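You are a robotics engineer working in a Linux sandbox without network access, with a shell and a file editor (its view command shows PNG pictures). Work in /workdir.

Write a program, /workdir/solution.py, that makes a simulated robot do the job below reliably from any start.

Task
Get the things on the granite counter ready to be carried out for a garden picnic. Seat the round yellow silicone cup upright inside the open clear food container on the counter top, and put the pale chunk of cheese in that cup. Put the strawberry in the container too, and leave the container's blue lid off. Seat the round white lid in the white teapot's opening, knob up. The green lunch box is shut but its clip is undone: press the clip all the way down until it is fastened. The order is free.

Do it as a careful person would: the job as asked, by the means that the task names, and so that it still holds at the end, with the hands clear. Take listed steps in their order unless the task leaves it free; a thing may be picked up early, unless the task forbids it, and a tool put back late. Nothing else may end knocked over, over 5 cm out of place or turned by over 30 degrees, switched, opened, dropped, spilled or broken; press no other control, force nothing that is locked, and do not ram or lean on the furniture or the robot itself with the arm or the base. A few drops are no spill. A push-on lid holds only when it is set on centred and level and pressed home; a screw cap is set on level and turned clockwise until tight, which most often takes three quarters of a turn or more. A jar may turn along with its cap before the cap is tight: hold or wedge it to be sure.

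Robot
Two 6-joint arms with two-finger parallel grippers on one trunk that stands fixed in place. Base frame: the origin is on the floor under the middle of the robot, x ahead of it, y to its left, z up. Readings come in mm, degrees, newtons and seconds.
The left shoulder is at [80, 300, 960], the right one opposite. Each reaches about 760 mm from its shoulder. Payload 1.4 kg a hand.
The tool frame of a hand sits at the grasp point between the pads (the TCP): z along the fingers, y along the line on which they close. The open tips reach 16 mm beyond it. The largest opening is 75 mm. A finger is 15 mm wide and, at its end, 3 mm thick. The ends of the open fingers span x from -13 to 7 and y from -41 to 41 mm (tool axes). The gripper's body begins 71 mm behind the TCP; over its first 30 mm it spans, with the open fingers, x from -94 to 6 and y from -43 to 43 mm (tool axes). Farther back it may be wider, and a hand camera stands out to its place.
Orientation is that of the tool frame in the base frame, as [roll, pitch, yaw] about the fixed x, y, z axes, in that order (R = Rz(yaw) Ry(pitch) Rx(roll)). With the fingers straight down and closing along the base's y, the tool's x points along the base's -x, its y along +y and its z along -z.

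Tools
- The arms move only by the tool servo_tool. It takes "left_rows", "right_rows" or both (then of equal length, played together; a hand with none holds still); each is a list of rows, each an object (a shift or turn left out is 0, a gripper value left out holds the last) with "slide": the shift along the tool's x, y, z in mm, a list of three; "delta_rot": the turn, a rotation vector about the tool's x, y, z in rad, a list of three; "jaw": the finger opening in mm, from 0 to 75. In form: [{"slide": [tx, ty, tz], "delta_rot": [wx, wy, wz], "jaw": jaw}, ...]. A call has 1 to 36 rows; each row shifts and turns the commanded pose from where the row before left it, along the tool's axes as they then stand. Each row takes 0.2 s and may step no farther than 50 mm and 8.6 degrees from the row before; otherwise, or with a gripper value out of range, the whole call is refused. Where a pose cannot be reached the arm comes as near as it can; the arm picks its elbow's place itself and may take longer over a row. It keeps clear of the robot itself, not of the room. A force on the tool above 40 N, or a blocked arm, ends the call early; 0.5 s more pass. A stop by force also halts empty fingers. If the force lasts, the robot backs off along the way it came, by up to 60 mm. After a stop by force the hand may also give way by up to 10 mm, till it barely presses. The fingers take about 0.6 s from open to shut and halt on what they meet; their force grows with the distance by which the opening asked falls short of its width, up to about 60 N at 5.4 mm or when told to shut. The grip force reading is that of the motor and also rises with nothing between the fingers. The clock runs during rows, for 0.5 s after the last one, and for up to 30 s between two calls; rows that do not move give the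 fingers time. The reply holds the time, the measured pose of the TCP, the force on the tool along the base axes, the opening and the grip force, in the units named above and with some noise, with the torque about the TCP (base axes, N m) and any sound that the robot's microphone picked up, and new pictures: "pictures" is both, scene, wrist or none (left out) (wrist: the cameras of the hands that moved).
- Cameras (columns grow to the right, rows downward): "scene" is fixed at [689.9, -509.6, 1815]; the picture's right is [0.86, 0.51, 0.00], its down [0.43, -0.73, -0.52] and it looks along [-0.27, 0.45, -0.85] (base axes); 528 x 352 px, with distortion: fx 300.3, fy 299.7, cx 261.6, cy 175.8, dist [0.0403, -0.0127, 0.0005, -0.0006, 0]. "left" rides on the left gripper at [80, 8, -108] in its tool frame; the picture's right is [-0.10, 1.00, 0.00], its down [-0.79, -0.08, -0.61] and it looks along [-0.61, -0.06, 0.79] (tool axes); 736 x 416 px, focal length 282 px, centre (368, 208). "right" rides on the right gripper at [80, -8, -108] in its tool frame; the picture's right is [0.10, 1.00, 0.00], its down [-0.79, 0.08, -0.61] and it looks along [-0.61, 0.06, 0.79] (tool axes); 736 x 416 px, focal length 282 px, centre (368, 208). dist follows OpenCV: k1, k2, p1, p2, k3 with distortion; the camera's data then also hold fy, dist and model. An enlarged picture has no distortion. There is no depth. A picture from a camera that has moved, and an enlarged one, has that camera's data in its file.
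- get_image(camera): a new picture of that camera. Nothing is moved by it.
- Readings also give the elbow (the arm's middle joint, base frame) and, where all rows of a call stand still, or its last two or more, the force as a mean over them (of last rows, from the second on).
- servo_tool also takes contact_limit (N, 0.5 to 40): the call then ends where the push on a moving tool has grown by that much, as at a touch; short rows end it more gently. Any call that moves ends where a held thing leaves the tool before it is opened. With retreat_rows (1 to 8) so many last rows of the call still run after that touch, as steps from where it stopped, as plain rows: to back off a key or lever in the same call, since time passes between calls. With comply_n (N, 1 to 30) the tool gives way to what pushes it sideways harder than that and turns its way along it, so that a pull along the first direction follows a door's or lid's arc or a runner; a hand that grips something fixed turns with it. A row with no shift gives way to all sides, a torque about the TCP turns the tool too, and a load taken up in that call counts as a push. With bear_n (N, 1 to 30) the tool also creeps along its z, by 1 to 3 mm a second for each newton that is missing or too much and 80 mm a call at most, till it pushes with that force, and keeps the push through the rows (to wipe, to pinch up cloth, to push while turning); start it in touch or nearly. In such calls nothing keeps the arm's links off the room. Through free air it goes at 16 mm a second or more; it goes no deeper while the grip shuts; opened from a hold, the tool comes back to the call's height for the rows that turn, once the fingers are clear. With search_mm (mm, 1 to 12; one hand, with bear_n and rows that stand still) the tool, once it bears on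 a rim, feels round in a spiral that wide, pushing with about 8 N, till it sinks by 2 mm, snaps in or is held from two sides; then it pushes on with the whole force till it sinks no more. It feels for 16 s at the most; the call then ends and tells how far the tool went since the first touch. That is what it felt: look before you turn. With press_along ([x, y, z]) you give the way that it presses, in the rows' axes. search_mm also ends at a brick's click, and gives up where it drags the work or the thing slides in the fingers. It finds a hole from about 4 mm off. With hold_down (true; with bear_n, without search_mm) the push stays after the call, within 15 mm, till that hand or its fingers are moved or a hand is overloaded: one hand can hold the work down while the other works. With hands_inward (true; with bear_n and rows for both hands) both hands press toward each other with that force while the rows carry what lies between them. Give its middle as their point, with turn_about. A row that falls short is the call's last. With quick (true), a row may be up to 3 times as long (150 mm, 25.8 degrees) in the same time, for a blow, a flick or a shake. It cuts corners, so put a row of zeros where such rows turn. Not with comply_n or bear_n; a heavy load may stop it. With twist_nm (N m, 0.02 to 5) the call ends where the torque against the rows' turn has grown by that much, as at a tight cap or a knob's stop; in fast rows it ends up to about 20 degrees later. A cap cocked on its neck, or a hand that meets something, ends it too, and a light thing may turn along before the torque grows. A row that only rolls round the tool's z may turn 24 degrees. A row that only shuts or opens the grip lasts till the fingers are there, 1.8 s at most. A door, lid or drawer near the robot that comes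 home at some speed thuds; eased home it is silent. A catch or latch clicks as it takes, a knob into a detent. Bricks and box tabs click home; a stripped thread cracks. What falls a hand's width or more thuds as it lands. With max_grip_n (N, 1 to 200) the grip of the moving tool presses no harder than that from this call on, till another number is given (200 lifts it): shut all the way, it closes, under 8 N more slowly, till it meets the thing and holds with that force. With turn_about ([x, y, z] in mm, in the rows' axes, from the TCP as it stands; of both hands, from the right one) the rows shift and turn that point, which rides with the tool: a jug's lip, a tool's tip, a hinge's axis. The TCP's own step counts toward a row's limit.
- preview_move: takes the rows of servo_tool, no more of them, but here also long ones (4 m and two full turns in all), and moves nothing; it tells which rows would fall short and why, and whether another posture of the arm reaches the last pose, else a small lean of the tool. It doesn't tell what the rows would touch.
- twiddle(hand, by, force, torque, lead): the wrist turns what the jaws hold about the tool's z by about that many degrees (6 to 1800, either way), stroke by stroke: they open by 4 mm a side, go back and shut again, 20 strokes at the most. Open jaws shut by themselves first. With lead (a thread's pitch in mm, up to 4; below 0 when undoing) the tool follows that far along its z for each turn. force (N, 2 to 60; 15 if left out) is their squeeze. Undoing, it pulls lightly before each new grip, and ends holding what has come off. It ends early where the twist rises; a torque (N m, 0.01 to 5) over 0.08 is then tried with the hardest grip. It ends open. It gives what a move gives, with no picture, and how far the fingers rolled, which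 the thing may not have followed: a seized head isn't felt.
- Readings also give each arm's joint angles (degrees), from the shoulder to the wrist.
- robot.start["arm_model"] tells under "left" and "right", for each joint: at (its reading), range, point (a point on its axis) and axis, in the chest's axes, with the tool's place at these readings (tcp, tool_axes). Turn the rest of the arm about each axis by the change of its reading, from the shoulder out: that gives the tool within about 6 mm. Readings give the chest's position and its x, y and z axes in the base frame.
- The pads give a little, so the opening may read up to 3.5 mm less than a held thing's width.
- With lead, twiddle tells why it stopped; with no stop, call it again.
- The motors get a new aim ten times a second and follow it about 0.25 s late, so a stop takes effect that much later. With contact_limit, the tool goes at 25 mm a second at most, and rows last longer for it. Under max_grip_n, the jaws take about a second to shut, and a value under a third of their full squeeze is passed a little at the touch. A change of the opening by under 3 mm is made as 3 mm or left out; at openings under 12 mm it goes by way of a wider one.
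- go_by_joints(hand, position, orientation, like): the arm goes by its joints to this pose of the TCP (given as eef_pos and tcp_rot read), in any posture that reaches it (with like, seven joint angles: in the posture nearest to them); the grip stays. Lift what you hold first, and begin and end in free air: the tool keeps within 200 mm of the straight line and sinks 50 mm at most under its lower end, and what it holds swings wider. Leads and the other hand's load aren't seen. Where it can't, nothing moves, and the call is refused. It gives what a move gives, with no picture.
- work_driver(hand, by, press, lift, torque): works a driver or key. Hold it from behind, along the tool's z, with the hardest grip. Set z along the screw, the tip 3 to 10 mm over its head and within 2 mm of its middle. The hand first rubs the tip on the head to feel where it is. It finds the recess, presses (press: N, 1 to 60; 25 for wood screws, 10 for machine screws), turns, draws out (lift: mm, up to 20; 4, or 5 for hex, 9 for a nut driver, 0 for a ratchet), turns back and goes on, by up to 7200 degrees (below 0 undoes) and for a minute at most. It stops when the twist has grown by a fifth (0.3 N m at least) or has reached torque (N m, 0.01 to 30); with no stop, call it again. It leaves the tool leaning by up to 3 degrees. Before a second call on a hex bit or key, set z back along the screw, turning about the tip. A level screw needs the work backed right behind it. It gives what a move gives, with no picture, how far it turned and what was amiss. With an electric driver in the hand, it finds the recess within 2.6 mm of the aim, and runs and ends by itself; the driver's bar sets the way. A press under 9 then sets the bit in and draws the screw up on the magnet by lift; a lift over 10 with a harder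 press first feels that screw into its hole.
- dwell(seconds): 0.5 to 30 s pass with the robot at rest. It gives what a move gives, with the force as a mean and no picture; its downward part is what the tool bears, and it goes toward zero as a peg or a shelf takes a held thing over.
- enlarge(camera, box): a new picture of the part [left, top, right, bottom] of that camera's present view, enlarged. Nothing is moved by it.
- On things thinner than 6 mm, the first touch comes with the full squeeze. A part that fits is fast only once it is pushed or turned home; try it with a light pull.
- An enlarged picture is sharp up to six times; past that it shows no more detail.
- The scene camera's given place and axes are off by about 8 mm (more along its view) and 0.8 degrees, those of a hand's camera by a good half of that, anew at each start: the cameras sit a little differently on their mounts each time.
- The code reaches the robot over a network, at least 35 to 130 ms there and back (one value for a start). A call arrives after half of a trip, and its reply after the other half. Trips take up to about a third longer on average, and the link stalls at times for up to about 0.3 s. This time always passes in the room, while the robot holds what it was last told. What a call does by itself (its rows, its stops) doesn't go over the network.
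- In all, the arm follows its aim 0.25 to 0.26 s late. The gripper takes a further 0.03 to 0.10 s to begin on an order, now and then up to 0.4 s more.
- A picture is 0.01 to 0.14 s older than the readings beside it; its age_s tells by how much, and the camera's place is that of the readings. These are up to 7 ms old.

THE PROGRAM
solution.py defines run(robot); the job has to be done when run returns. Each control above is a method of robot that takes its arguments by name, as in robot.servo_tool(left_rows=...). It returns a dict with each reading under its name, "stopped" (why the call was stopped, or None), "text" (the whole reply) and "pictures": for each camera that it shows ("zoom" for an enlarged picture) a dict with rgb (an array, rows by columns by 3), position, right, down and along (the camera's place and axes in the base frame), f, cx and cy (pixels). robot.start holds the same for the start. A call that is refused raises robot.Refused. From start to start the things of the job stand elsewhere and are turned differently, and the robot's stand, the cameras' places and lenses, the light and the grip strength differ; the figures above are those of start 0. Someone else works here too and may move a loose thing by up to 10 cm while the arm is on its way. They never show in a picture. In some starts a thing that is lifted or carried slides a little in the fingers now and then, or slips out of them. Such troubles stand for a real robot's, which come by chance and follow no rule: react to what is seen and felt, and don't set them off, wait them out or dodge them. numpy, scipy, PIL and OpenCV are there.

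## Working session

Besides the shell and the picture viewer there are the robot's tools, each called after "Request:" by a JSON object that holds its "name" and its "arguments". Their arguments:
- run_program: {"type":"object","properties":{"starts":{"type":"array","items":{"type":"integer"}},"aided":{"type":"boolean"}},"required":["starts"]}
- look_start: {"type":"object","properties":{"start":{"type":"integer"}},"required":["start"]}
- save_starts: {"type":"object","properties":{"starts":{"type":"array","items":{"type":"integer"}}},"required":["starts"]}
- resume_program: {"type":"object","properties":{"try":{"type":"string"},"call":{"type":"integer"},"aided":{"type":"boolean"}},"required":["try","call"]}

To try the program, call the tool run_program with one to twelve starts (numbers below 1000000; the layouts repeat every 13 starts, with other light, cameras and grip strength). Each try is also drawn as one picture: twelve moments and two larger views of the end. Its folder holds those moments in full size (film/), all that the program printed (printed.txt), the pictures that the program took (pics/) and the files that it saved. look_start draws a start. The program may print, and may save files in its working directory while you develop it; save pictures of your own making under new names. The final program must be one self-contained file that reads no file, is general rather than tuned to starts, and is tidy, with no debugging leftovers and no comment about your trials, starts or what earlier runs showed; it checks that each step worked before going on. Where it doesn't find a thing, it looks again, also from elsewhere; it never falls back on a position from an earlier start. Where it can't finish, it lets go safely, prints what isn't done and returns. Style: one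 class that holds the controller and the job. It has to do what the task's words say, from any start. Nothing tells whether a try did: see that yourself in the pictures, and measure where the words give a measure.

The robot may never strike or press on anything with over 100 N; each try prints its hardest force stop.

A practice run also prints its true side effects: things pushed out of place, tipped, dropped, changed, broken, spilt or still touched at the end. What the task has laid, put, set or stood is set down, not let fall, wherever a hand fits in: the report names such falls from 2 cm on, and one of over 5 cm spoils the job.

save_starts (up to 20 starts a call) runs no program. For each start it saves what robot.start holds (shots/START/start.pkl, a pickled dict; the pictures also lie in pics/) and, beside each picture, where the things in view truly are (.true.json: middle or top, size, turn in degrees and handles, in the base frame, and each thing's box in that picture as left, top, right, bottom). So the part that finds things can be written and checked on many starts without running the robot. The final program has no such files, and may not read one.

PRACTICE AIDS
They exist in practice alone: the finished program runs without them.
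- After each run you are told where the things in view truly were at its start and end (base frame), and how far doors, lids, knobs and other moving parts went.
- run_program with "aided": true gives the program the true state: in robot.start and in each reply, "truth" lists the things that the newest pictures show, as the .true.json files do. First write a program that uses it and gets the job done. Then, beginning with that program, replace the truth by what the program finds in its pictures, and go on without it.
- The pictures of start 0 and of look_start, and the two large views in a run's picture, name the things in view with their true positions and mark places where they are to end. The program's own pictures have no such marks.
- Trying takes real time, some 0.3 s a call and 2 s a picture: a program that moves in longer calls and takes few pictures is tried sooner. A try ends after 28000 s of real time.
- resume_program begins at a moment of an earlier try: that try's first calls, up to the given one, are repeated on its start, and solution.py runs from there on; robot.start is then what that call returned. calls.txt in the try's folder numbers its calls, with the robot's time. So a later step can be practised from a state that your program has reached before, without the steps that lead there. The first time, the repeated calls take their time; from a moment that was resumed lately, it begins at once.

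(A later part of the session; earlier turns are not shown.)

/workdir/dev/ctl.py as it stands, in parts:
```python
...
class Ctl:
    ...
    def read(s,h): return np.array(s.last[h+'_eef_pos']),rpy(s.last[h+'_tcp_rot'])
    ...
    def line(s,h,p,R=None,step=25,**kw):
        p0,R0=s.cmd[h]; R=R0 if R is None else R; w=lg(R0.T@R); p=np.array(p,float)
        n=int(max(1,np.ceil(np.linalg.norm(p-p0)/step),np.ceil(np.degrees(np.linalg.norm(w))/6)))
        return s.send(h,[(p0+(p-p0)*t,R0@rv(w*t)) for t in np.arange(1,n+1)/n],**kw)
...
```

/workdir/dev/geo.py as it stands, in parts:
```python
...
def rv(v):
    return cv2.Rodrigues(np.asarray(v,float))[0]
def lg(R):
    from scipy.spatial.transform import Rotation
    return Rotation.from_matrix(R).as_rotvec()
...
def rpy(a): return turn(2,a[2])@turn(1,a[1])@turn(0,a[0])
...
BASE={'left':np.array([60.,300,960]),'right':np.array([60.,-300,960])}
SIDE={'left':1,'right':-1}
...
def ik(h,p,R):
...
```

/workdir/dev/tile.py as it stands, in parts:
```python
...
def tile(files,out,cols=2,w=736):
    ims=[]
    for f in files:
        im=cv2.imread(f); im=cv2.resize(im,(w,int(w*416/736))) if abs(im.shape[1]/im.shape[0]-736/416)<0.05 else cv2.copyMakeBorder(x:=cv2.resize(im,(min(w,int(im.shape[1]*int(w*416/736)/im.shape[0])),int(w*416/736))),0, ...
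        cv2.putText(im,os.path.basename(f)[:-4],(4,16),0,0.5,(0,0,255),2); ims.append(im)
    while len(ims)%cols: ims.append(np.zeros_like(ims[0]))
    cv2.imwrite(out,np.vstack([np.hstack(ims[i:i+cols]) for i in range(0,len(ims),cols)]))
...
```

View /workdir/dev/t.png

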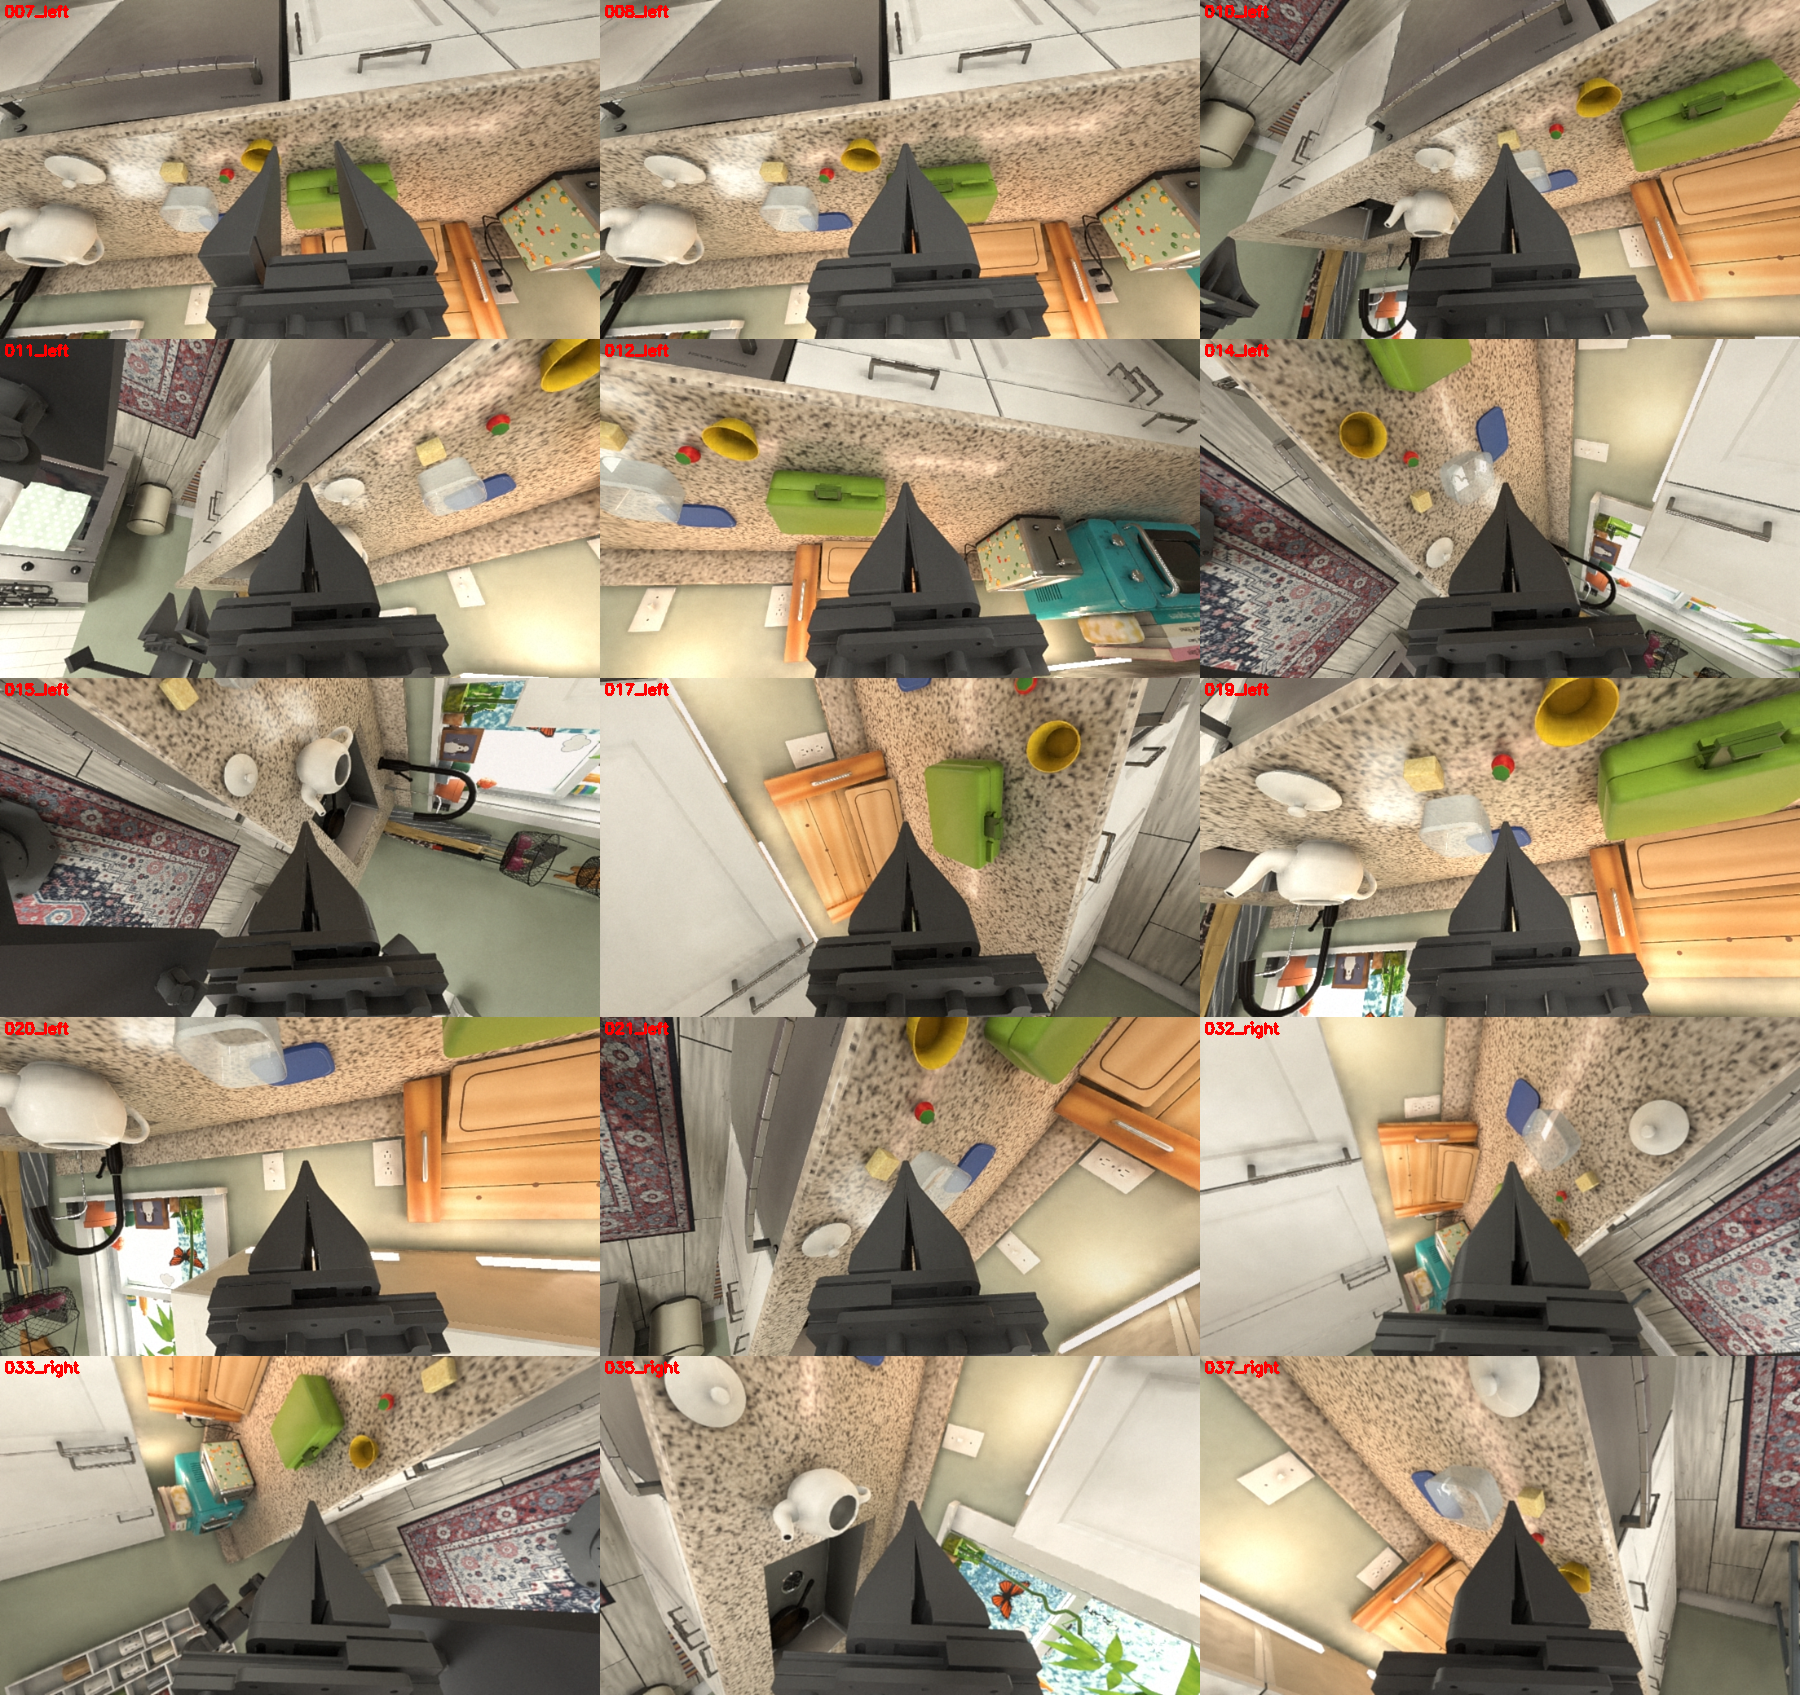

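```bash
cd /workdir/dev; cat > fing.py <<'E'
import pickle
from geo import *
np.set_printoptions(suppress=True,precision=1,linewidth=170)
out=[];ims=[]
for st in (0,3,9,12):
  log=pickle.load(open(f'../runs/005_start{st}/log.pkl','rb'))
  for h in BASE:
    L=[r for r in log[1:] if h in r.get('pictures',{})][:3]
    r=L[0]; P=r['pictures'][h]; R=rpy(r[h+'_tcp_rot']); C=R.T@np.array([P['right'],P['down'],P['along']]).T
    # virtual camera: x along tool y
    V=np.array([[0,1,0],[-0.79,0,-0.613],[-0.613,0,0.79]]).T; V/=np.linalg.norm(V,axis=0)
    K=np.array([[P['f'],0,P['cx']-.5],[0,P['f'],P['cy']-.5],[0,0,1]])
    H=K@V.T@C@np.linalg.inv(K)
    W=[cv2.warpPerspective(r['pictures'][h]['rgb'],H,(736,416),flags=cv2.INTER_CUBIC) for r in L]
    g=[r[h+'_finger_gap'] for r in L]
    if st==12: ims+=[w[160:416,120:620] for w in W]
    G=[cv2.GaussianBlur(w.max(2).astype(np.float32),(0,0),0.6) for w in W]
    bg=np.max(G,0)
    res=[]
    for v in range(165,335):
        row=[]
        for k in range(3):
            m=(G[k][v]<np.median(G[2][260:290,330:350])*1.0+22)
            m=cv2.morphologyEx(m[None].astype(np.uint8),cv2.MORPH_OPEN,np.ones((1,3),np.uint8))[0]
            row.append(m)
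        res.append(row)
    out.append((st,h,g,np.array(G)))
    print(st,h,g,R.T@(P['position']-r[h+'_eef_pos']))
pickle.dump(out,open('fing.pkl','wb'))
im=np.vstack([np.hstack(ims[:3]),np.hstack(ims[3:])]); im=(255*(im/255.)**.6).astype(np.uint8)
im=cv2.resize(im,None,fx=1.3,fy=1.3)
cv2.imwrite('t.png',im[:,:,::-1])
E
python3 fing.py
```

```text
0 left [75.0, 37.1, 0.0] [  78.7    8.5 -107.6]
0 right [75.0, 37.1, 0.0] [  79.6   -7.9 -106.6]
3 left [75.0, 37.0, 0.0] [  78.4    8.4 -107.4]
3 right [75.0, 37.0, 0.0] [  80.    -8.1 -106.3]
9 left [75.0, 37.0, 0.0] [  79.2    7.1 -107.3]
9 right [75.0, 37.0, 0.0] [  80.4   -8.4 -106.9]
12 left [74.9, 37.1, 0.0] [  81.     7.7 -108.4]
12 right [74.9, 37.1, 0.0] [  80.4   -7.4 -107.1]
```

View /workdir/dev/t.png

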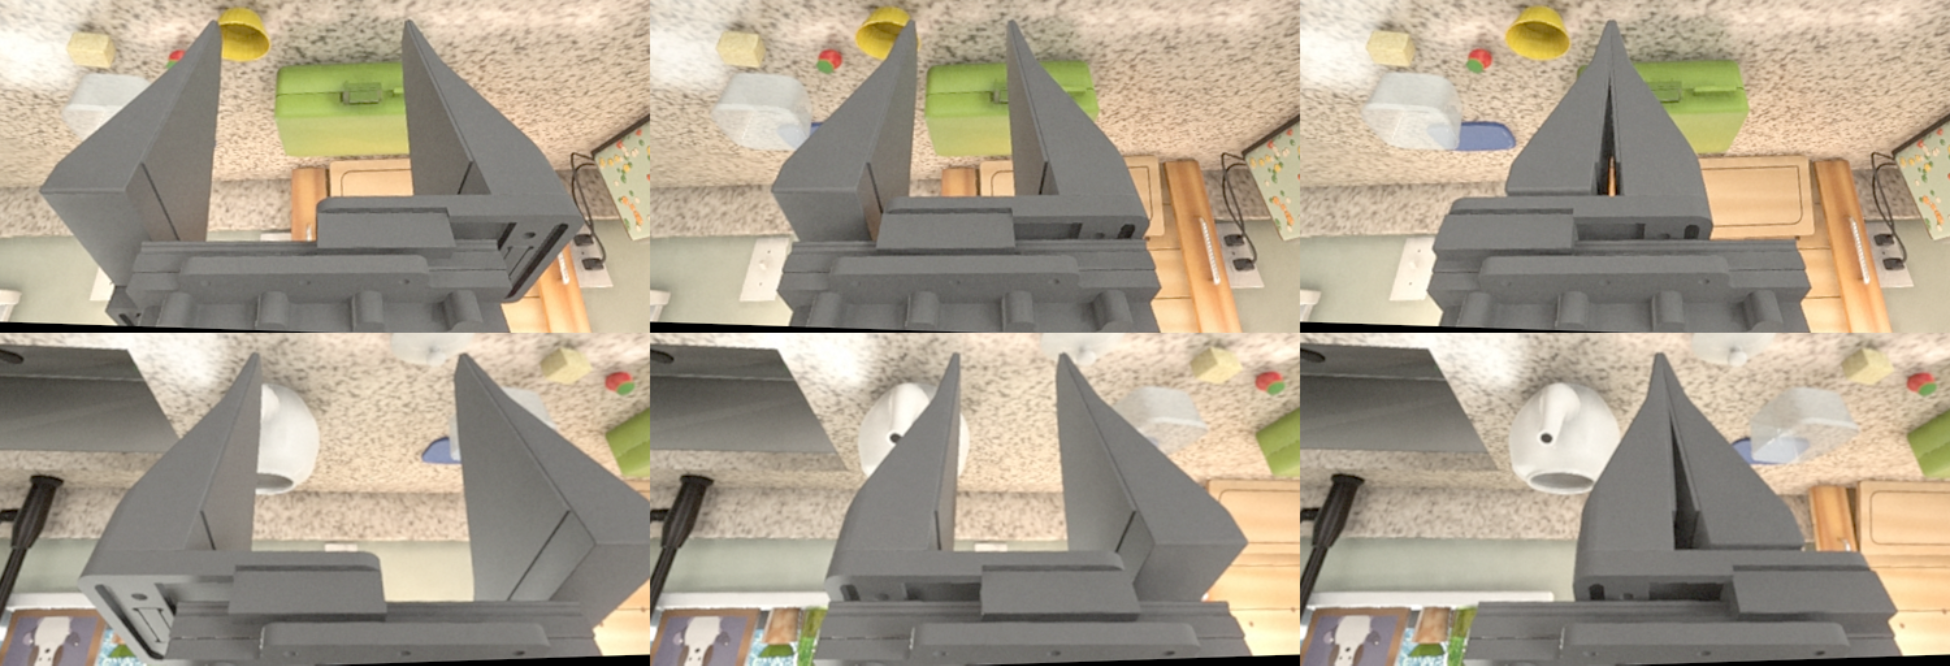

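```bash
cd /workdir/dev; cat > fing2.py <<'E'
import pickle
from geo import *
from scipy import ndimage as ni
np.set_printoptions(suppress=True,precision=1,linewidth=170)
out=pickle.load(open('fing.pkl','rb')); f=282.2
V=np.array([[0,1,0],[-0.79,0,-0.613],[-0.613,0,0.79]]).T; V/=np.linalg.norm(V,axis=0)
allo=[];alli=[]
for st,h,g,G in out:
    dark=np.median(G[0][270:290,270:285] if h=='left' else G[0][270:290,250:270])
    bg=G.max(0); E=[]
    for k in range(3):
        m=(G[k]<dark+28)&(G[k]<np.maximum(bg-10,0)+255*(np.arange(416)[:,None]>200)); m[:150]=0; m[305:]=0
        m=cv2.morphologyEx(m.astype(np.uint8),cv2.MORPH_OPEN,np.ones((3,3),np.uint8))
        lab,n=ni.label(m); keep=np.argsort(-np.bincount(lab.ravel())[1:])[:2]+1
        cand=[np.isin(lab,[kk]) for kk in keep if (lab==kk).sum()>1500]
        m=np.any(cand,0); e={}
        for v in range(150,300):
            x=np.flatnonzero(np.diff(m[v].astype(int)))
            if len(x)<2: continue
            def sub(x0,s):
                d=s*np.diff(G[k][v,x0-4:x0+6]); i=np.argmax(d[1:-1])+1
                return x0-4+i+.5+0.5*(d[i-1]-d[i+1])/(d[i-1]-2*d[i]+d[i+1]-1e-6)
            e[v]=[sub(x[0],-1),sub(x[-1],1)]+([sub(x[1],1),sub(x[2],-1)] if len(x)==4 else [np.nan]*2)
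        E.append(e)
    top=np.mean([min(e) for e in E[:2]])
    po=[];pi=[]
    for v in range(int(top)+2,298):
        if not all(v in e for e in E): continue
        a,b,c=[np.array(e[v])-367.5 for e in E]
        z=f*(g[0]-g[2])/((a[1]-a[0])-(c[1]-c[0])); 
        po.append([*(V@[0,(v-207.5)*z/f,z])[[0,2]],(a[1]-a[0])*z/f/2-g[0]/2,(a[1]+a[0])*z/f/2])
        z=f*(g[0]-g[1])/((a[3]-a[2])-(b[3]-b[2]))
        pi.append([*(V@[0,(v-207.5)*z/f,z])[[0,2]],(a[3]-a[2])*z/f/2-g[0]/2,(a[3]+a[2])*z/f/2])
    po=np.array(po);pi=np.array(pi)
    zt=np.median([(V.T@[p[0],0,p[1]])[2] for p in po[:6]])+0.5
    tip=(V@[0,(top-.5-207.5)*zt/f,zt])[[0,2]]
    print(st,h,'tip rel cam',tip,'-> tip in tool (nominal cam)',tip+[80,-108],'ymid',np.nanmedian(po[:,3]))
    po[:,:2]+=[7,16]-tip; pi[:,:2]+=[7,16]-tip
    allo.append(po);alli.append(pi)
from PIL import Image
im=np.full((700,1400,3),255,np.uint8)
for A,col in((allo,(255,0,0)),(alli,(0,0,255))):
    for p in np.vstack(A):
        if np.isfinite(p).all() and np.abs(p).max()<200:
            cv2.circle(im,(int(550+5*p[0]),int(150-5*p[1])),1,col,-1); cv2.circle(im,(int(900+5*p[2]),int(150-5*p[1])),1,col,-1)
for z in range(-100,21,10): cv2.line(im,(0,150-5*z),(1400,150-5*z),(200,200,200)); cv2.putText(im,str(z),(0,150-5*z),0,.4,(0,0,0))
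for x in range(-100,21,10): cv2.line(im,(550+5*x,0),(550+5*x,700),(200,200,200)); cv2.putText(im,str(x),(550+5*x,12),0,.4,(0,0,0))
for x in range(-10,60,10): cv2.line(im,(900+5*x,0),(900+5*x,700),(200,200,200)); cv2.putText(im,str(x),(900+5*x,12),0,.4,(0,0,0))
cv2.imwrite('t.png',im); pickle.dump((allo,alli),open('fing3.pkl','wb'))
E
python3 fing2.py
```

```text
Traceback (most recent call last):
  File "/workdir/dev/fing2.py", line 23, in <module>
    e[v]=[sub(x[0],-1),sub(x[-1],1)]+([sub(x[1],1),sub(x[2],-1)] if len(x)==4 else [np.nan]*2)
          ~~~^^^^^^^^^
  File "/workdir/dev/fing2.py", line 21, in sub
    d=s*np.diff(G[k][v,x0-4:x0+6]); i=np.argmax(d[1:-1])+1
                                      ~~~~~~~~~^^^^^^^^^
ValueError: attempt to get argmax of an empty sequence
```

View /workdir/dev/t.png

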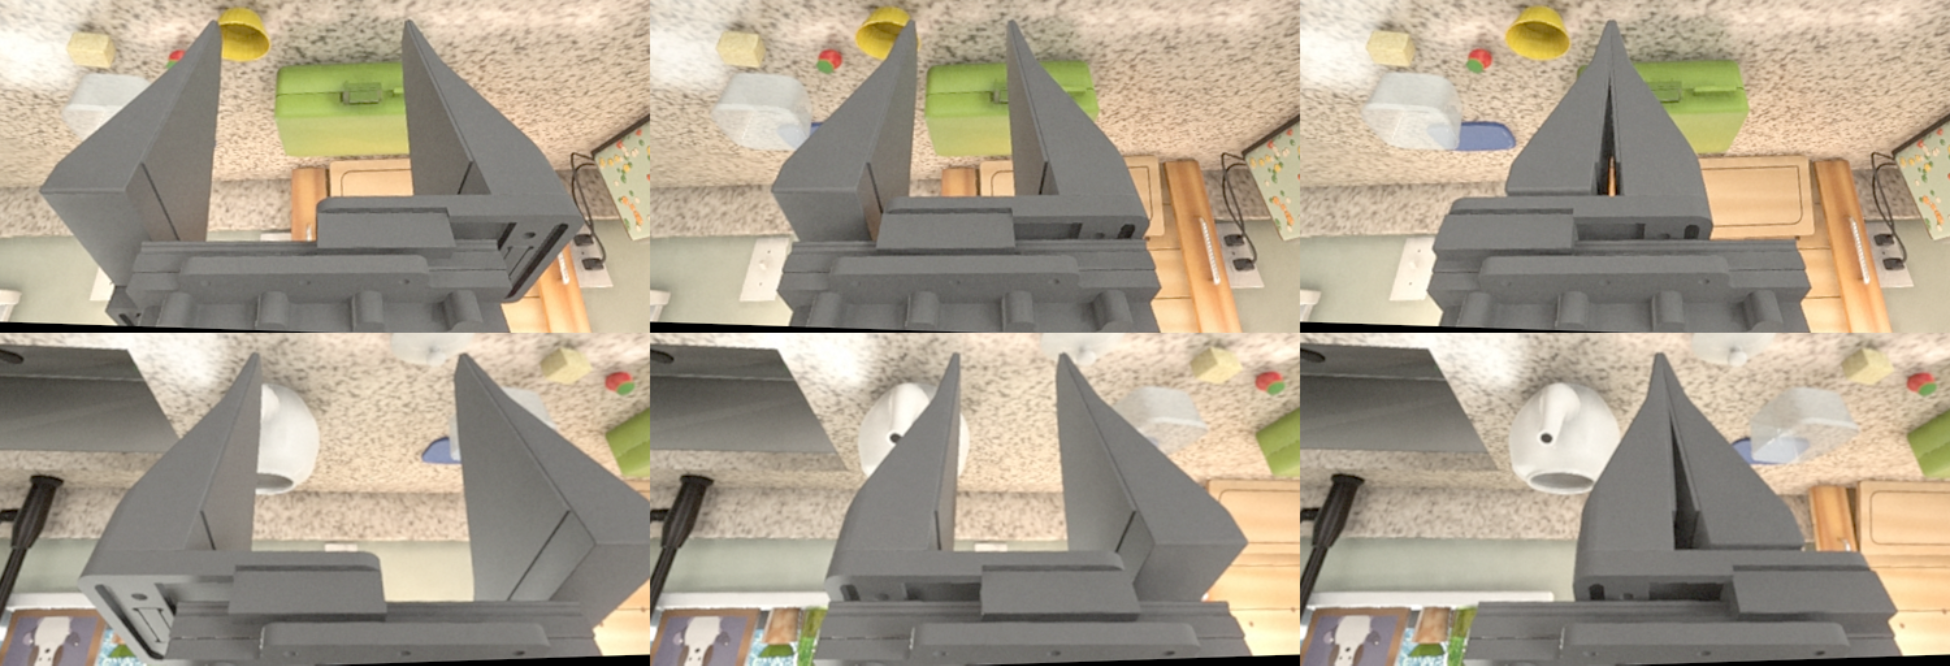

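```bash
cd /workdir/dev; python3 - <<'E'
s=open('fing2.py').read()
s=s.replace("m[:150]=0; m[305:]=0","m[:150]=0; m[305:]=0; m&=np.abs(np.arange(736)-368)[None]<(60+g[k]+(np.arange(416)[:,None]-160)*1.2)")
s=s.replace("cv2.imwrite('t.png',im)","cv2.imwrite('t.png',im[:620,:1250])")
open('fing2.py','w').write(s)
E
python3 fing2.py
```

```text
0 left tip rel cam [-35.7  66.4] -> tip in tool (nominal cam) [ 44.3 -41.6] ymid 0.8789453370126741
0 right tip rel cam [-75.9 124.7] -> tip in tool (nominal cam) [ 4.1 16.7] ymid 4.597047057621351
3 left tip rel cam [ 10150.4 -17136.3] -> tip in tool (nominal cam) [ 10230.4 -17244.3] ymid -6.336988344234404
3 right tip rel cam [-71.5 119.2] -> tip in tool (nominal cam) [ 8.5 11.2] ymid 15.268468846154516
9 left tip rel cam [-87.6 167.7] -> tip in tool (nominal cam) [-7.6 59.7] ymid -16.35040716176926
9 right tip rel cam [-78.5 118.4] -> tip in tool (nominal cam) [ 1.5 10.4] ymid -10.437241640638325
12 left tip rel cam [-73.  119.9] -> tip in tool (nominal cam) [ 7.  11.9] ymid -3.989673914908467
12 right tip rel cam [-67.9 111.6] -> tip in tool (nominal cam) [12.1  3.6] ymid 13.406209524039173
```

View /workdir/dev/t.png

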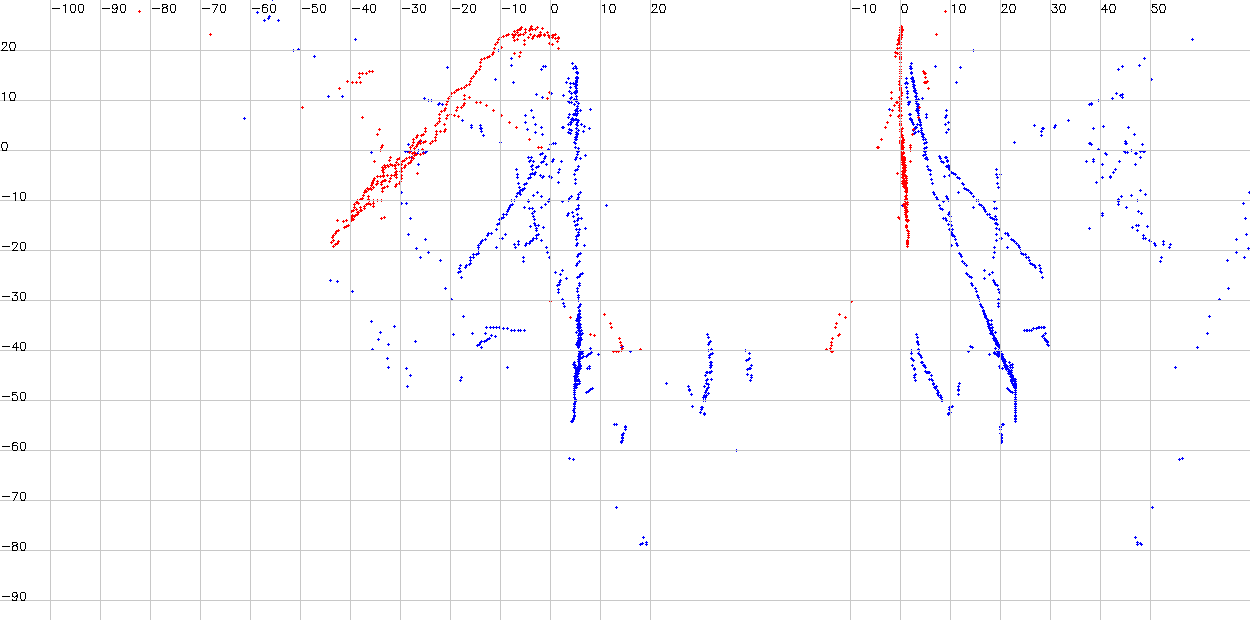

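```bash
cd /workdir/dev; python3 - <<'E'
import pickle, numpy as np, cv2
np.set_printoptions(suppress=True,precision=1,linewidth=170)
out=pickle.load(open('fing.pkl','rb'))
st,h,g,G=out[6]
ims=[]
for k,xs in((0,(285,436)),(1,(323,398)),(2,(361,))):
    for x in xs:
        c=G[k][168:228,x-22:x+22]; ims.append(cv2.resize(np.clip((c-30)*1.6,0,255).astype(np.uint8),None,fx=7,fy=7,interpolation=cv2.INTER_CUBIC))
cv2.imwrite('t.png',np.hstack(ims))
for v in (180,185,190,200,220,240,260,280):
    o=[]
    for k in range(3):
        d=np.diff(G[k][v]); m=G[k][v]<100; m=cv2.morphologyEx(m[None].astype(np.uint8),cv2.MORPH_OPEN,np.ones((1,3),np.uint8))[0]
        x=np.flatnonzero(np.diff(m.astype(int))); o.append(x[(x>150)&(x<560)])
    print(v,*o)
E
```

```text
180 [186 190 279 308 430 439] [186 191 288 311 315 323 394 402] [186 191 291 313 354 363]
185 [275 289 299 319 429 443] [298 323 394 404] [301 320 352 365]
190 [270 289 312 317 364 369 428 446] [305 324 361 369 393 407 414 417] [309 312 350 369]
200 [263 289 348 352 393 408 428 453] [304 324 348 354 392 413 420 428 439 443] [346 370 386 389 396 410 423 428]
220 [242 288 429 473] [287 325 332 335 393 429] [332 382]
240 [218 286 383 407 431 496] [267 323 384 448] [318 398]
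260 [195 284 433 519] [246 321 397 465] [302 411]
280 [170 282 433 537] [228 320 398 482 558] [287 424]
```

View /workdir/dev/t.png

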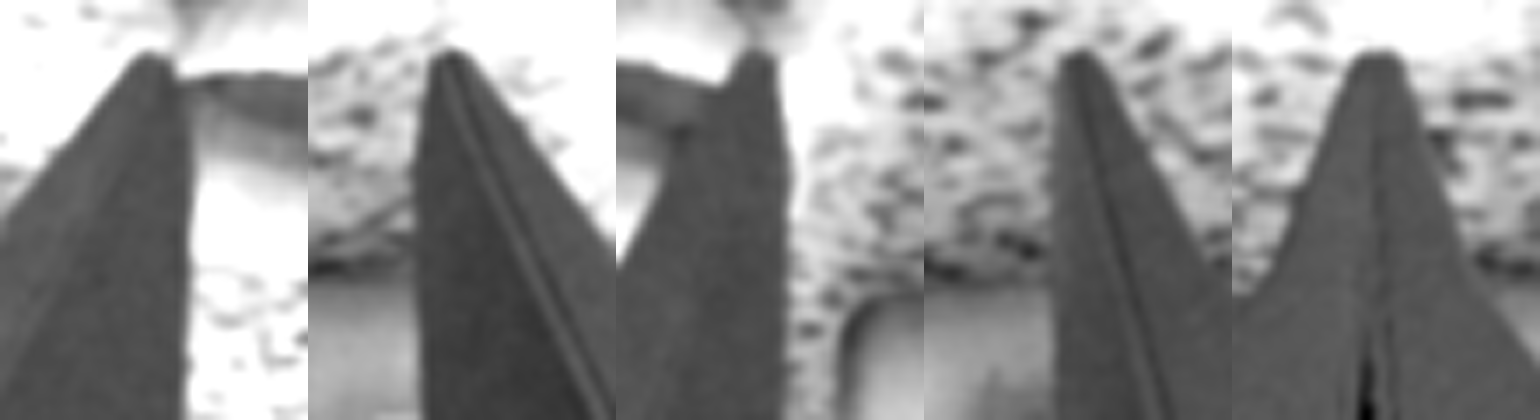

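```bash
cd /workdir/dev; cat > fing4.py <<'E'
import pickle
from geo import *
from scipy import ndimage as ni, optimize as op
np.set_printoptions(suppress=True,precision=1,linewidth=170)
f=282.2
def nominal(h,r):
    P=r['pictures'][h]; R=rpy(r[h+'_tcp_rot']); C=R.T@np.array([P['right'],P['down'],P['along']]).T
    return np.array([80,8*SIDE[h],-108.]),rv(lg(C))
ZO=np.array([16,8,0,-10,-20,-30,-40,-46.]); XI=np.array([3,-4,-10,-20,-30,-40.])
M0=np.r_[2,3.5,5,8,11.5,15.5,20,23, 16,15,10,-1,-12,-23, 0,0,0]
def model(M,gap):
    """points, and a second point a little inside the finger"""
    z=np.linspace(14,-45,30); o=np.c_[6.5+M[14]*(16-z)/60,gap/2+np.interp(-z,-ZO,M[:8]),z]
    x=np.linspace(-4,-40,20); i=np.c_[x,gap/2+M[15]+M[16]*(-x/40),np.interp(-x,-XI,M[8:14])]
    t=np.array([[6.5,gap/2+.8,16],[6.5,gap/2+1.2,16]])
    return [(c*[1,s,1],k*s if k else 0) for s in(1,-1) for c,k in((o,1),(i,-1),(t,0))]
def proj(X,m,nom):
    d=(X-nom[0]-m[:3])@(nom[1]@rv(m[3:]/100)); return d[:,:2]/d[:,2:]*f+[367.5,207.5]
def curves(M,gap,m,nom):
    U=[];N=[]
    for c,k in model(M,gap):
        u=proj(c,m,nom)
        if k==0: n=np.tile([0,-1.],(len(u),1))
        else:
            t=np.gradient(u,axis=0); n=np.c_[t[:,1],-t[:,0]]; n/=np.linalg.norm(n,axis=1)[:,None]; n*=np.sign(n[:,:1])*k
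        U.append(u);N.append(n)
    return np.vstack(U),np.vstack(N)
S=[]
for st in (0,3,9,12):
  log=pickle.load(open(f'../runs/005_start{st}/log.pkl','rb'))
  for h in BASE:
    L=[r for r in log[1:] if h in r.get('pictures',{})][:2]+[log[0]]
    S.append((st,h,nominal(h,L[0]),[(r[h+'_finger_gap'],r['pictures'][h]['rgb']) for r in L]))
for st in range(20):
  if st in(0,3,9,12): continue
  r=pickle.load(open(f'../shots/{st}/start.pkl','rb'))
  for h in BASE: S.append((st,h,nominal(h,r),[(r[h+'_finger_gap'],r['pictures'][h]['rgb'])]))
S=[(a,b,c,[(g,cv2.GaussianBlur(np.sqrt(im.max(2).astype(np.float32)),(0,0),.7)) for g,im in d]) for a,b,c,d in S]
def samp(G,u): return ni.map_coordinates(G,[u[...,1],u[...,0]],order=1,mode='nearest')
ms=[]
for st,h,nom,ims in S:
    best=(-1e9,)
    for dz in np.arange(-24,25,1.5):
        m=np.r_[nom[1][:,2]*dz,0,0,0]
        A=[]
        a,b=np.meshgrid(np.arange(-10,10.1,.5),np.arange(-10,10.1,.5)); D=a.reshape(-1,1)*nom[1][:,0]+b.reshape(-1,1)*nom[1][:,1]
        sc=0
        for g,G in ims:
            X=np.vstack([c for c,k in model(M0,g)]); U,N=curves(M0,g,m,nom)
            d=(X[None]-nom[0]-m[:3]-D[:,None])@nom[1]; u=d[...,:2]/d[...,2:]*f+[367.5,207.5]
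            sc=sc+np.clip(samp(G,u+2*N)-samp(G,u-2*N),-1,2).mean(1)
        i=np.argmax(sc)
        if sc[i]>best[0]: best=(sc[i],np.r_[m[:3]+D[i],0,0,0])
    ms.append(best[1])
ms=np.array(ms); M=M0.copy()
for it,rad in enumerate((4,3,3,2,2,2)):
    obs=[]
    for (st,h,nom,ims),m in zip(S,ms):
        o=[]
        for g,G in ims:
            U,N=curves(M,g,m,nom); t=np.arange(-rad,rad+.01,.1)
            u=U[:,None]+N[:,None]*t[:,None]; e=samp(G**2,u+.7*N[:,None])-samp(G**2,u-.7*N[:,None])
            i=e.argmax(1); o.append((g,U+N*t[i][:,None],N,(e.max(1)>8)&(i>0)&(i<len(t)-1)))
        obs.append(o)
    def res(M,m,k):
        return np.concatenate([((proj(np.vstack([c for c,_ in model(M,g)]),m,S[k][2])-U)*N).sum(1)*w for g,U,N,w in obs[k]]+[m[:3]/8,m[3:]/0.4])
    for k in range(len(S)): ms[k]=op.least_squares(lambda m:res(M,m,k),ms[k],loss='soft_l1',f_scale=.5).x
    # joint step with the mounts eliminated
    H=np.eye(17)*.05;b=np.zeros(17); rs=[]
    for k in range(len(S)):
        r=res(M,ms[k],k); w=1/np.sqrt(1+(r/.5)**2)**.5; w[-6:]=1
        JM=np.array([(res(M+e*.01,ms[k],k)-r)/.01 for e in np.eye(17)]).T*w[:,None]; Jm=np.array([(res(M,ms[k]+e*.01,k)-r)/.01 for e in np.eye(6)]).T*w[:,None]
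        JM-=Jm@np.linalg.lstsq(Jm,JM,rcond=None)[0]; H+=JM.T@JM; b-=JM.T@(r*w); rs.append(np.median(np.abs(r[r!=0])))
    M+=np.linalg.solve(H,b); print(it,M,np.round(np.median(rs),2),np.round(max(rs),2))
for h in BASE:
    k=[i for i,s in enumerate(S) if s[1]==h]; print(h,'mean',ms[k].mean(0),'std',ms[k].std(0), 'std in cam axes',(ms[k,:3]@S[k[0]][2][1]).std(0))
print(S[0][2],S[1][2]); np.set_printoptions(precision=4); print(S[0][2][1],S[1][2][1])
pickle.dump({(s[0],s[1]):(s[2][0]+m[:3],s[2][1]@rv(m[3:]/100)) for s,m in zip(S,ms)},open('mounts.pkl','wb'))
E
time python3 fing4.py
```

```text
0 [  2.4   4.    5.3   7.4  11.6  15.8  20.1  22.5  16.   15.2  10.9   1.1 -11.4 -23.4  -0.6  -0.6   1.8] 0.58 0.75
1 [  2.5   4.    5.4   7.3  11.5  15.7  20.   22.5  16.   14.8  10.4   1.5 -11.  -23.1  -0.5  -0.7   2.1] 0.15 0.2
2 [  2.5   4.1   5.5   7.3  11.5  15.8  20.   22.6  16.   14.8  10.3   1.4 -11.1 -23.1  -0.4  -0.7   2.1] 0.13 0.2
3 [  2.5   4.1   5.5   7.3  11.5  15.8  20.1  22.6  16.   14.8  10.3   1.5 -11.  -23.   -0.4  -0.7   2.1] 0.14 0.18
4 [  2.5   4.    5.5   7.3  11.5  15.8  20.1  22.6  16.   14.9  10.3   1.6 -10.9 -23.   -0.5  -0.7   2.1] 0.12 0.19
5 [  2.5   4.    5.5   7.3  11.5  15.8  20.1  22.6  16.   14.9  10.4   1.6 -10.9 -23.   -0.5  -0.7   2.1] 0.11 0.19
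left mean [-0.8  0.2  2.1  0.   0.1  0.2] std [3.8 2.8 4.8 0.4 0.2 0.6] std in cam axes [2.8 2.8 5.4]
right mean [ 0.7 -0.6 -1.  -0.   0.  -0.1] std [4.  3.6 4.2 0.3 0.2 0.5] std in cam axes [3.7 2.4 5.2]
(array([  80.,    8., -108.]), array([[-0.1, -0.8, -0.6],
       [ 1. , -0.1, -0.1],
       [ 0. , -0.6,  0.8]])) (array([  80.,   -8., -108.]), array([[ 0.1, -0.8, -0.6],
       [ 1. ,  0.1,  0.1],
       [ 0. , -0.6,  0.8]]))
[[-0.098  -0.7874 -0.6085]
 [ 0.9952 -0.0771 -0.0605]
 [ 0.0007 -0.6115  0.7912]] [[ 0.0966 -0.7868 -0.6096]
 [ 0.9953  0.0768  0.0586]
 [ 0.0007 -0.6124  0.7905]]
real	0m58.596s
user	0m58.055s
sys	0m0.415s
```

```bash
cd /workdir
cd dev; cat > ba0.py <<'E'
import pickle,sys,time
from geo import *
np.set_printoptions(suppress=True,precision=1,linewidth=170)
TOP=914.; RES=1.5; X0,Y0=300.,-650.; NX,NY=480,880
G2W=np.array([[RES,0,X0],[0,RES,Y0],[0,0,1]])
def homog(v,p=None,C=None):
    p=v['p'] if p is None else p; C=v['C'] if C is None else C
    return v['K']@C.T@np.array([[1,0,-p[0]],[0,1,-p[1]],[0,0,TOP-p[2]]])
def app(H,u):
    w=u@H[:,:2].T+H[:,2]; return w[:,:2]/w[:,2:]
def handmask(v):
    m=np.full((416,736),255,np.uint8); g=v['gap']/2
    t,Cm=v['mount']
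    def poly(X):
        d=(np.array(X)-t)@Cm; u=d[:,:2]/d[:,2:]*v['K'][0,0]+v['K'][:2,2]; cv2.fillConvexPoly(m,cv2.convexHull(u.astype(np.int32)),0)
    for s in(1,-1): poly([[7,s*(g-1),17],[7,s*(g+3),17],[-5,s*(g-1),16],[7,s*(g+24),-46],[7,s*(g+24),-62],[-40,s*(g+24),-62],[-70,s*g,-55],[-22,s*(g-1),2],[7,s*g,-62]])
    poly([[7,-50,-53],[7,50,-53],[-60,50,-110],[-60,-50,-110]])
    return cv2.erode(m,np.ones((7,7),np.uint8))
gx,gy=np.meshgrid(X0+RES*np.arange(NX),Y0+RES*np.arange(NY))
def ortho(v):
    H=homog(v)@G2W; fl=cv2.INTER_LINEAR|cv2.WARP_INVERSE_MAP
    g=cv2.warpPerspective(v['grey'],H,(NX,NY),flags=fl,borderMode=cv2.BORDER_REPLICATE)
    ok=cv2.warpPerspective(v['free'],H,(NX,NY),flags=cv2.WARP_INVERSE_MAP)>0
    hz=v['p'][2]-TOP; dx,dy=gx-v['p'][0],gy-v['p'][1]
    z=dx*v['C'][0,2]+dy*v['C'][1,2]-hz*v['C'][2,2]; r=np.sqrt(dx*dx+dy*dy+hz*hz)
    gsd=z*r/hz/v['K'][0,0]; ok&=(z>20)&(gsd<5)
    g=cv2.GaussianBlur(g,(0,0),.7); g=g-cv2.GaussianBlur(g,(0,0),4)
    e=np.sqrt(cv2.GaussianBlur(g*g,(0,0),5)); v['o']=(g/(e+.02)*ok).astype(np.float32)
    v['w']=(ok/(1+gsd**2)).astype(np.float32)
def match(a,wa,b,wb,search,half=12,step=16,thr=.45):
    k=np.ones((2*half+1,)*2,np.uint8); q=np.minimum(cv2.erode(wa,k,borderValue=0),cv2.erode(wb,k,borderValue=0)); out=[]
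    s=int(search/RES); b=np.pad(b,s)
    for j,i in np.argwhere(q[::step,::step]>0)*step:
        c=cv2.matchTemplate(b[j-half:j+half+2*s+1,i-half:i+half+2*s+1],a[j-half:j+half+1,i-half:i+half+1],cv2.TM_CCOEFF_NORMED)
        _,m,_,(x,y)=cv2.minMaxLoc(c)
        if m<thr or not(0<x<2*s and 0<y<2*s): continue
        cx,cy=2*m-c[y,x-1]-c[y,x+1],2*m-c[y-1,x]-c[y+1,x]
        if min(cx,cy)<.04: continue
        out.append([i,j,i+x-s+(c[y,x+1]-c[y,x-1])/2/cx,j+y-s+(c[y+1,x]-c[y-1,x])/2/cy,m])
    o=np.array(out).reshape(-1,5); return app(G2W,o[:,:2]),app(G2W,o[:,2:4]),o[:,4]
def mkview(r,h,mount):
    P=r['pictures'][h]; p,R=np.array(r[h+'_eef_pos']),rpy(r[h+'_tcp_rot'])
    v=dict(rgb=P['rgb'],grey=np.log(P['rgb'].astype(np.float32).mean(2)+10),K=np.array([[P['f'],0,P['cx']-.5],[0,P['f'],P['cy']-.5],[0,0,1]]),h=h,gap=r[h+'_finger_gap'],mount=mount,read=(p,R),q=ik(h,p,R)[0],truth=r.get('truth'))
    v['p'],v['C']=p+R@mount[0],R@mount[1]; v['free']=handmask(v); v['p0'],v['C0']=v['p'],v['C']; return v
def pairs(V,search,which=None):
    out=[]
    for i in range(len(V)):
        for j in range(i):
            if which is not None and which not in(i,j): continue
            A,B,s=match(V[i]['o'],V[i]['w'],V[j]['o'],V[j]['w'],search,step=16 if search<20 else 20,thr=.5)
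            if len(A)<8: continue
            H,inl=cv2.findHomography(A,B,cv2.RANSAC,2.5,maxIters=5000)
            if H is None or inl.sum()<10: continue
            inl=inl[:,0]>0; out.append((i,j,app(homog(V[i]),A[inl]),app(homog(V[j]),B[inl])))
    return out
def bundle(V,E,sp=8.,sr=3.):
    n=len(V)
    for it in range(6):
        Hs=[[homog(v)]+[homog(v,v['p']+e[:3],rv(e[3:]/100)@v['C']) for e in np.eye(6)*.01] for v in V]
        A=np.zeros((6*n,6*n)); b=np.zeros(6*n); rs=[]
        for i,j,u,w in E:
            def res(Hi,Hj):
                g=(app(np.linalg.inv(Hi),u)+app(np.linalg.inv(Hj),w))/2
                return np.hstack([app(Hj@np.linalg.inv(Hi),u)-w,app(Hi@np.linalg.inv(Hj),w)-u])
            r=res(Hs[i][0],Hs[j][0]); J=np.array([res(H,Hs[j][0])-r for H in Hs[i][1:]]+[res(Hs[i][0],H)-r for H in Hs[j][1:]])/.01
            e=np.linalg.norm(r,axis=1); rs.append(e); wt=1/np.sqrt(1+(e/(1 if it>2 else 5))**2)[:,None]/1.5
            J=(J*wt).reshape(12,-1); ix=np.r_[6*i:6*i+6,6*j:6*j+6]; A[np.ix_(ix,ix)]+=J@J.T; b[ix]-=J@(r*wt).ravel()
        for i,v in enumerate(V):
            w=np.r_[[1/sp**2]*3,[1/(np.radians(sr)*100)**2]*3]; r=np.r_[v['p']-v['p0'],100*lg(v['C']@v['C0'].T)]
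            A[6*i:6*i+6,6*i:6*i+6]+=np.diag(w); b[6*i:6*i+6]-=w*r
        d=np.linalg.solve(A,b).reshape(n,6)
        for v,e in zip(V,d): v['p']=v['p']+e[:3]; v['C']=rv(e[3:]/100)@v['C']
    return np.median(np.concatenate(rs))
if __name__=='__main__':
  M=pickle.load(open('mounts.pkl','rb'))
  for st in map(int,sys.argv[1:]):
    log=pickle.load(open(f'../runs/005_start{st}/log.pkl','rb')); V=[]
    for h in BASE: V+=[mkview(r,h,M[st,h]) for r in log[1:] if h in r.get('pictures',{})][2:]
    t=time.time()
    for v in V: ortho(v)
    for search in (60,30,8,4):
        E=pairs(V,search); m=bundle(V,E)
        print(search,len(E),sum(len(e[2]) for e in E),round(m,2),[int(sum(len(e[2]) for e in E if k in e[:2])) for k in range(len(V))],round(time.time()-t))
        for v in V: ortho(v)
    pickle.dump(V,open(f'ba{st}.pkl','wb'))
    W=np.array([v['w']**2 for v in V]); O=(np.array([v['o'] for v in V])*W).sum(0)/(W.sum(0)+1e-9)
    cv2.imwrite('t.png',np.clip(128+70*O.T[::-1,::-1],0,255).astype(np.uint8))
E
python3 ba0.py 0 3 9 12
```

```text
60 99 5051 0.29 [654, 862, 667, 357, 838, 671, 406, 629, 94, 756, 598, 747, 363, 185, 693, 458, 449, 675] 4
30 139 9994 0.11 [1203, 1458, 1299, 564, 1598, 1028, 614, 1150, 250, 1223, 1394, 1474, 1288, 779, 1571, 835, 852, 1408] 6
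8 140 15648 0.1 [1895, 2251, 2007, 920, 2508, 1595, 984, 1811, 412, 1928, 2203, 2309, 2000, 1226, 2468, 1320, 1307, 2152] 13
4 140 15628 0.1 [1893, 2261, 2005, 916, 2503, 1591, 979, 1809, 411, 1923, 2201, 2302, 2000, 1226, 2467, 1313, 1307, 2149] 20
60 94 6254 0.23 [1214, 891, 752, 639, 823, 569, 388, 703, 92, 907, 976, 948, 744, 598, 660, 514, 319, 771] 6
30 139 10300 0.06 [1561, 1490, 1389, 862, 1428, 1091, 542, 1201, 386, 1231, 1537, 1550, 1394, 830, 1378, 1068, 505, 1157] 9
8 144 16295 0.07 [2472, 2364, 2186, 1372, 2283, 1683, 848, 1895, 626, 1962, 2419, 2461, 2187, 1304, 2140, 1775, 839, 1774] 17
4 144 16287 0.07 [2472, 2365, 2181, 1371, 2280, 1684, 844, 1891, 621, 1955, 2419, 2464, 2188, 1306, 2143, 1775, 841, 1774] 25
60 131 6885 0.3 [973, 905, 861, 427, 867, 871, 426, 704, 184, 712, 1034, 1105, 626, 773, 1131, 613, 661, 897] 6
30 135 7911 0.13 [1149, 997, 960, 458, 971, 932, 467, 833, 249, 816, 1130, 1318, 956, 858, 1302, 612, 821, 993] 10
8 141 12675 0.13 [1835, 1624, 1577, 726, 1581, 1519, 721, 1312, 410, 1311, 1844, 2069, 1587, 1368, 2050, 992, 1268, 1556] 17
4 141 12636 0.13 [1833, 1615, 1566, 725, 1579, 1517, 721, 1307, 410, 1304, 1839, 2059, 1582, 1367, 2045, 991, 1262, 1550] 25
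60 124 5843 0.27 [818, 779, 712, 624, 1022, 449, 457, 861, 89, 681, 741, 763, 742, 561, 818, 496, 442, 631] 5
30 137 7221 0.13 [1010, 926, 910, 693, 1052, 665, 531, 1099, 391, 717, 865, 988, 882, 769, 1046, 553, 577, 768] 10
8 141 11573 0.13 [1585, 1455, 1442, 1151, 1699, 1030, 876, 1752, 648, 1185, 1389, 1583, 1400, 1216, 1688, 859, 935, 1253] 18
4 141 11551 0.13 [1575, 1448, 1439, 1148, 1701, 1029, 873, 1759, 644, 1180, 1380, 1580, 1402, 1208, 1691, 861, 929, 1255] 26
```

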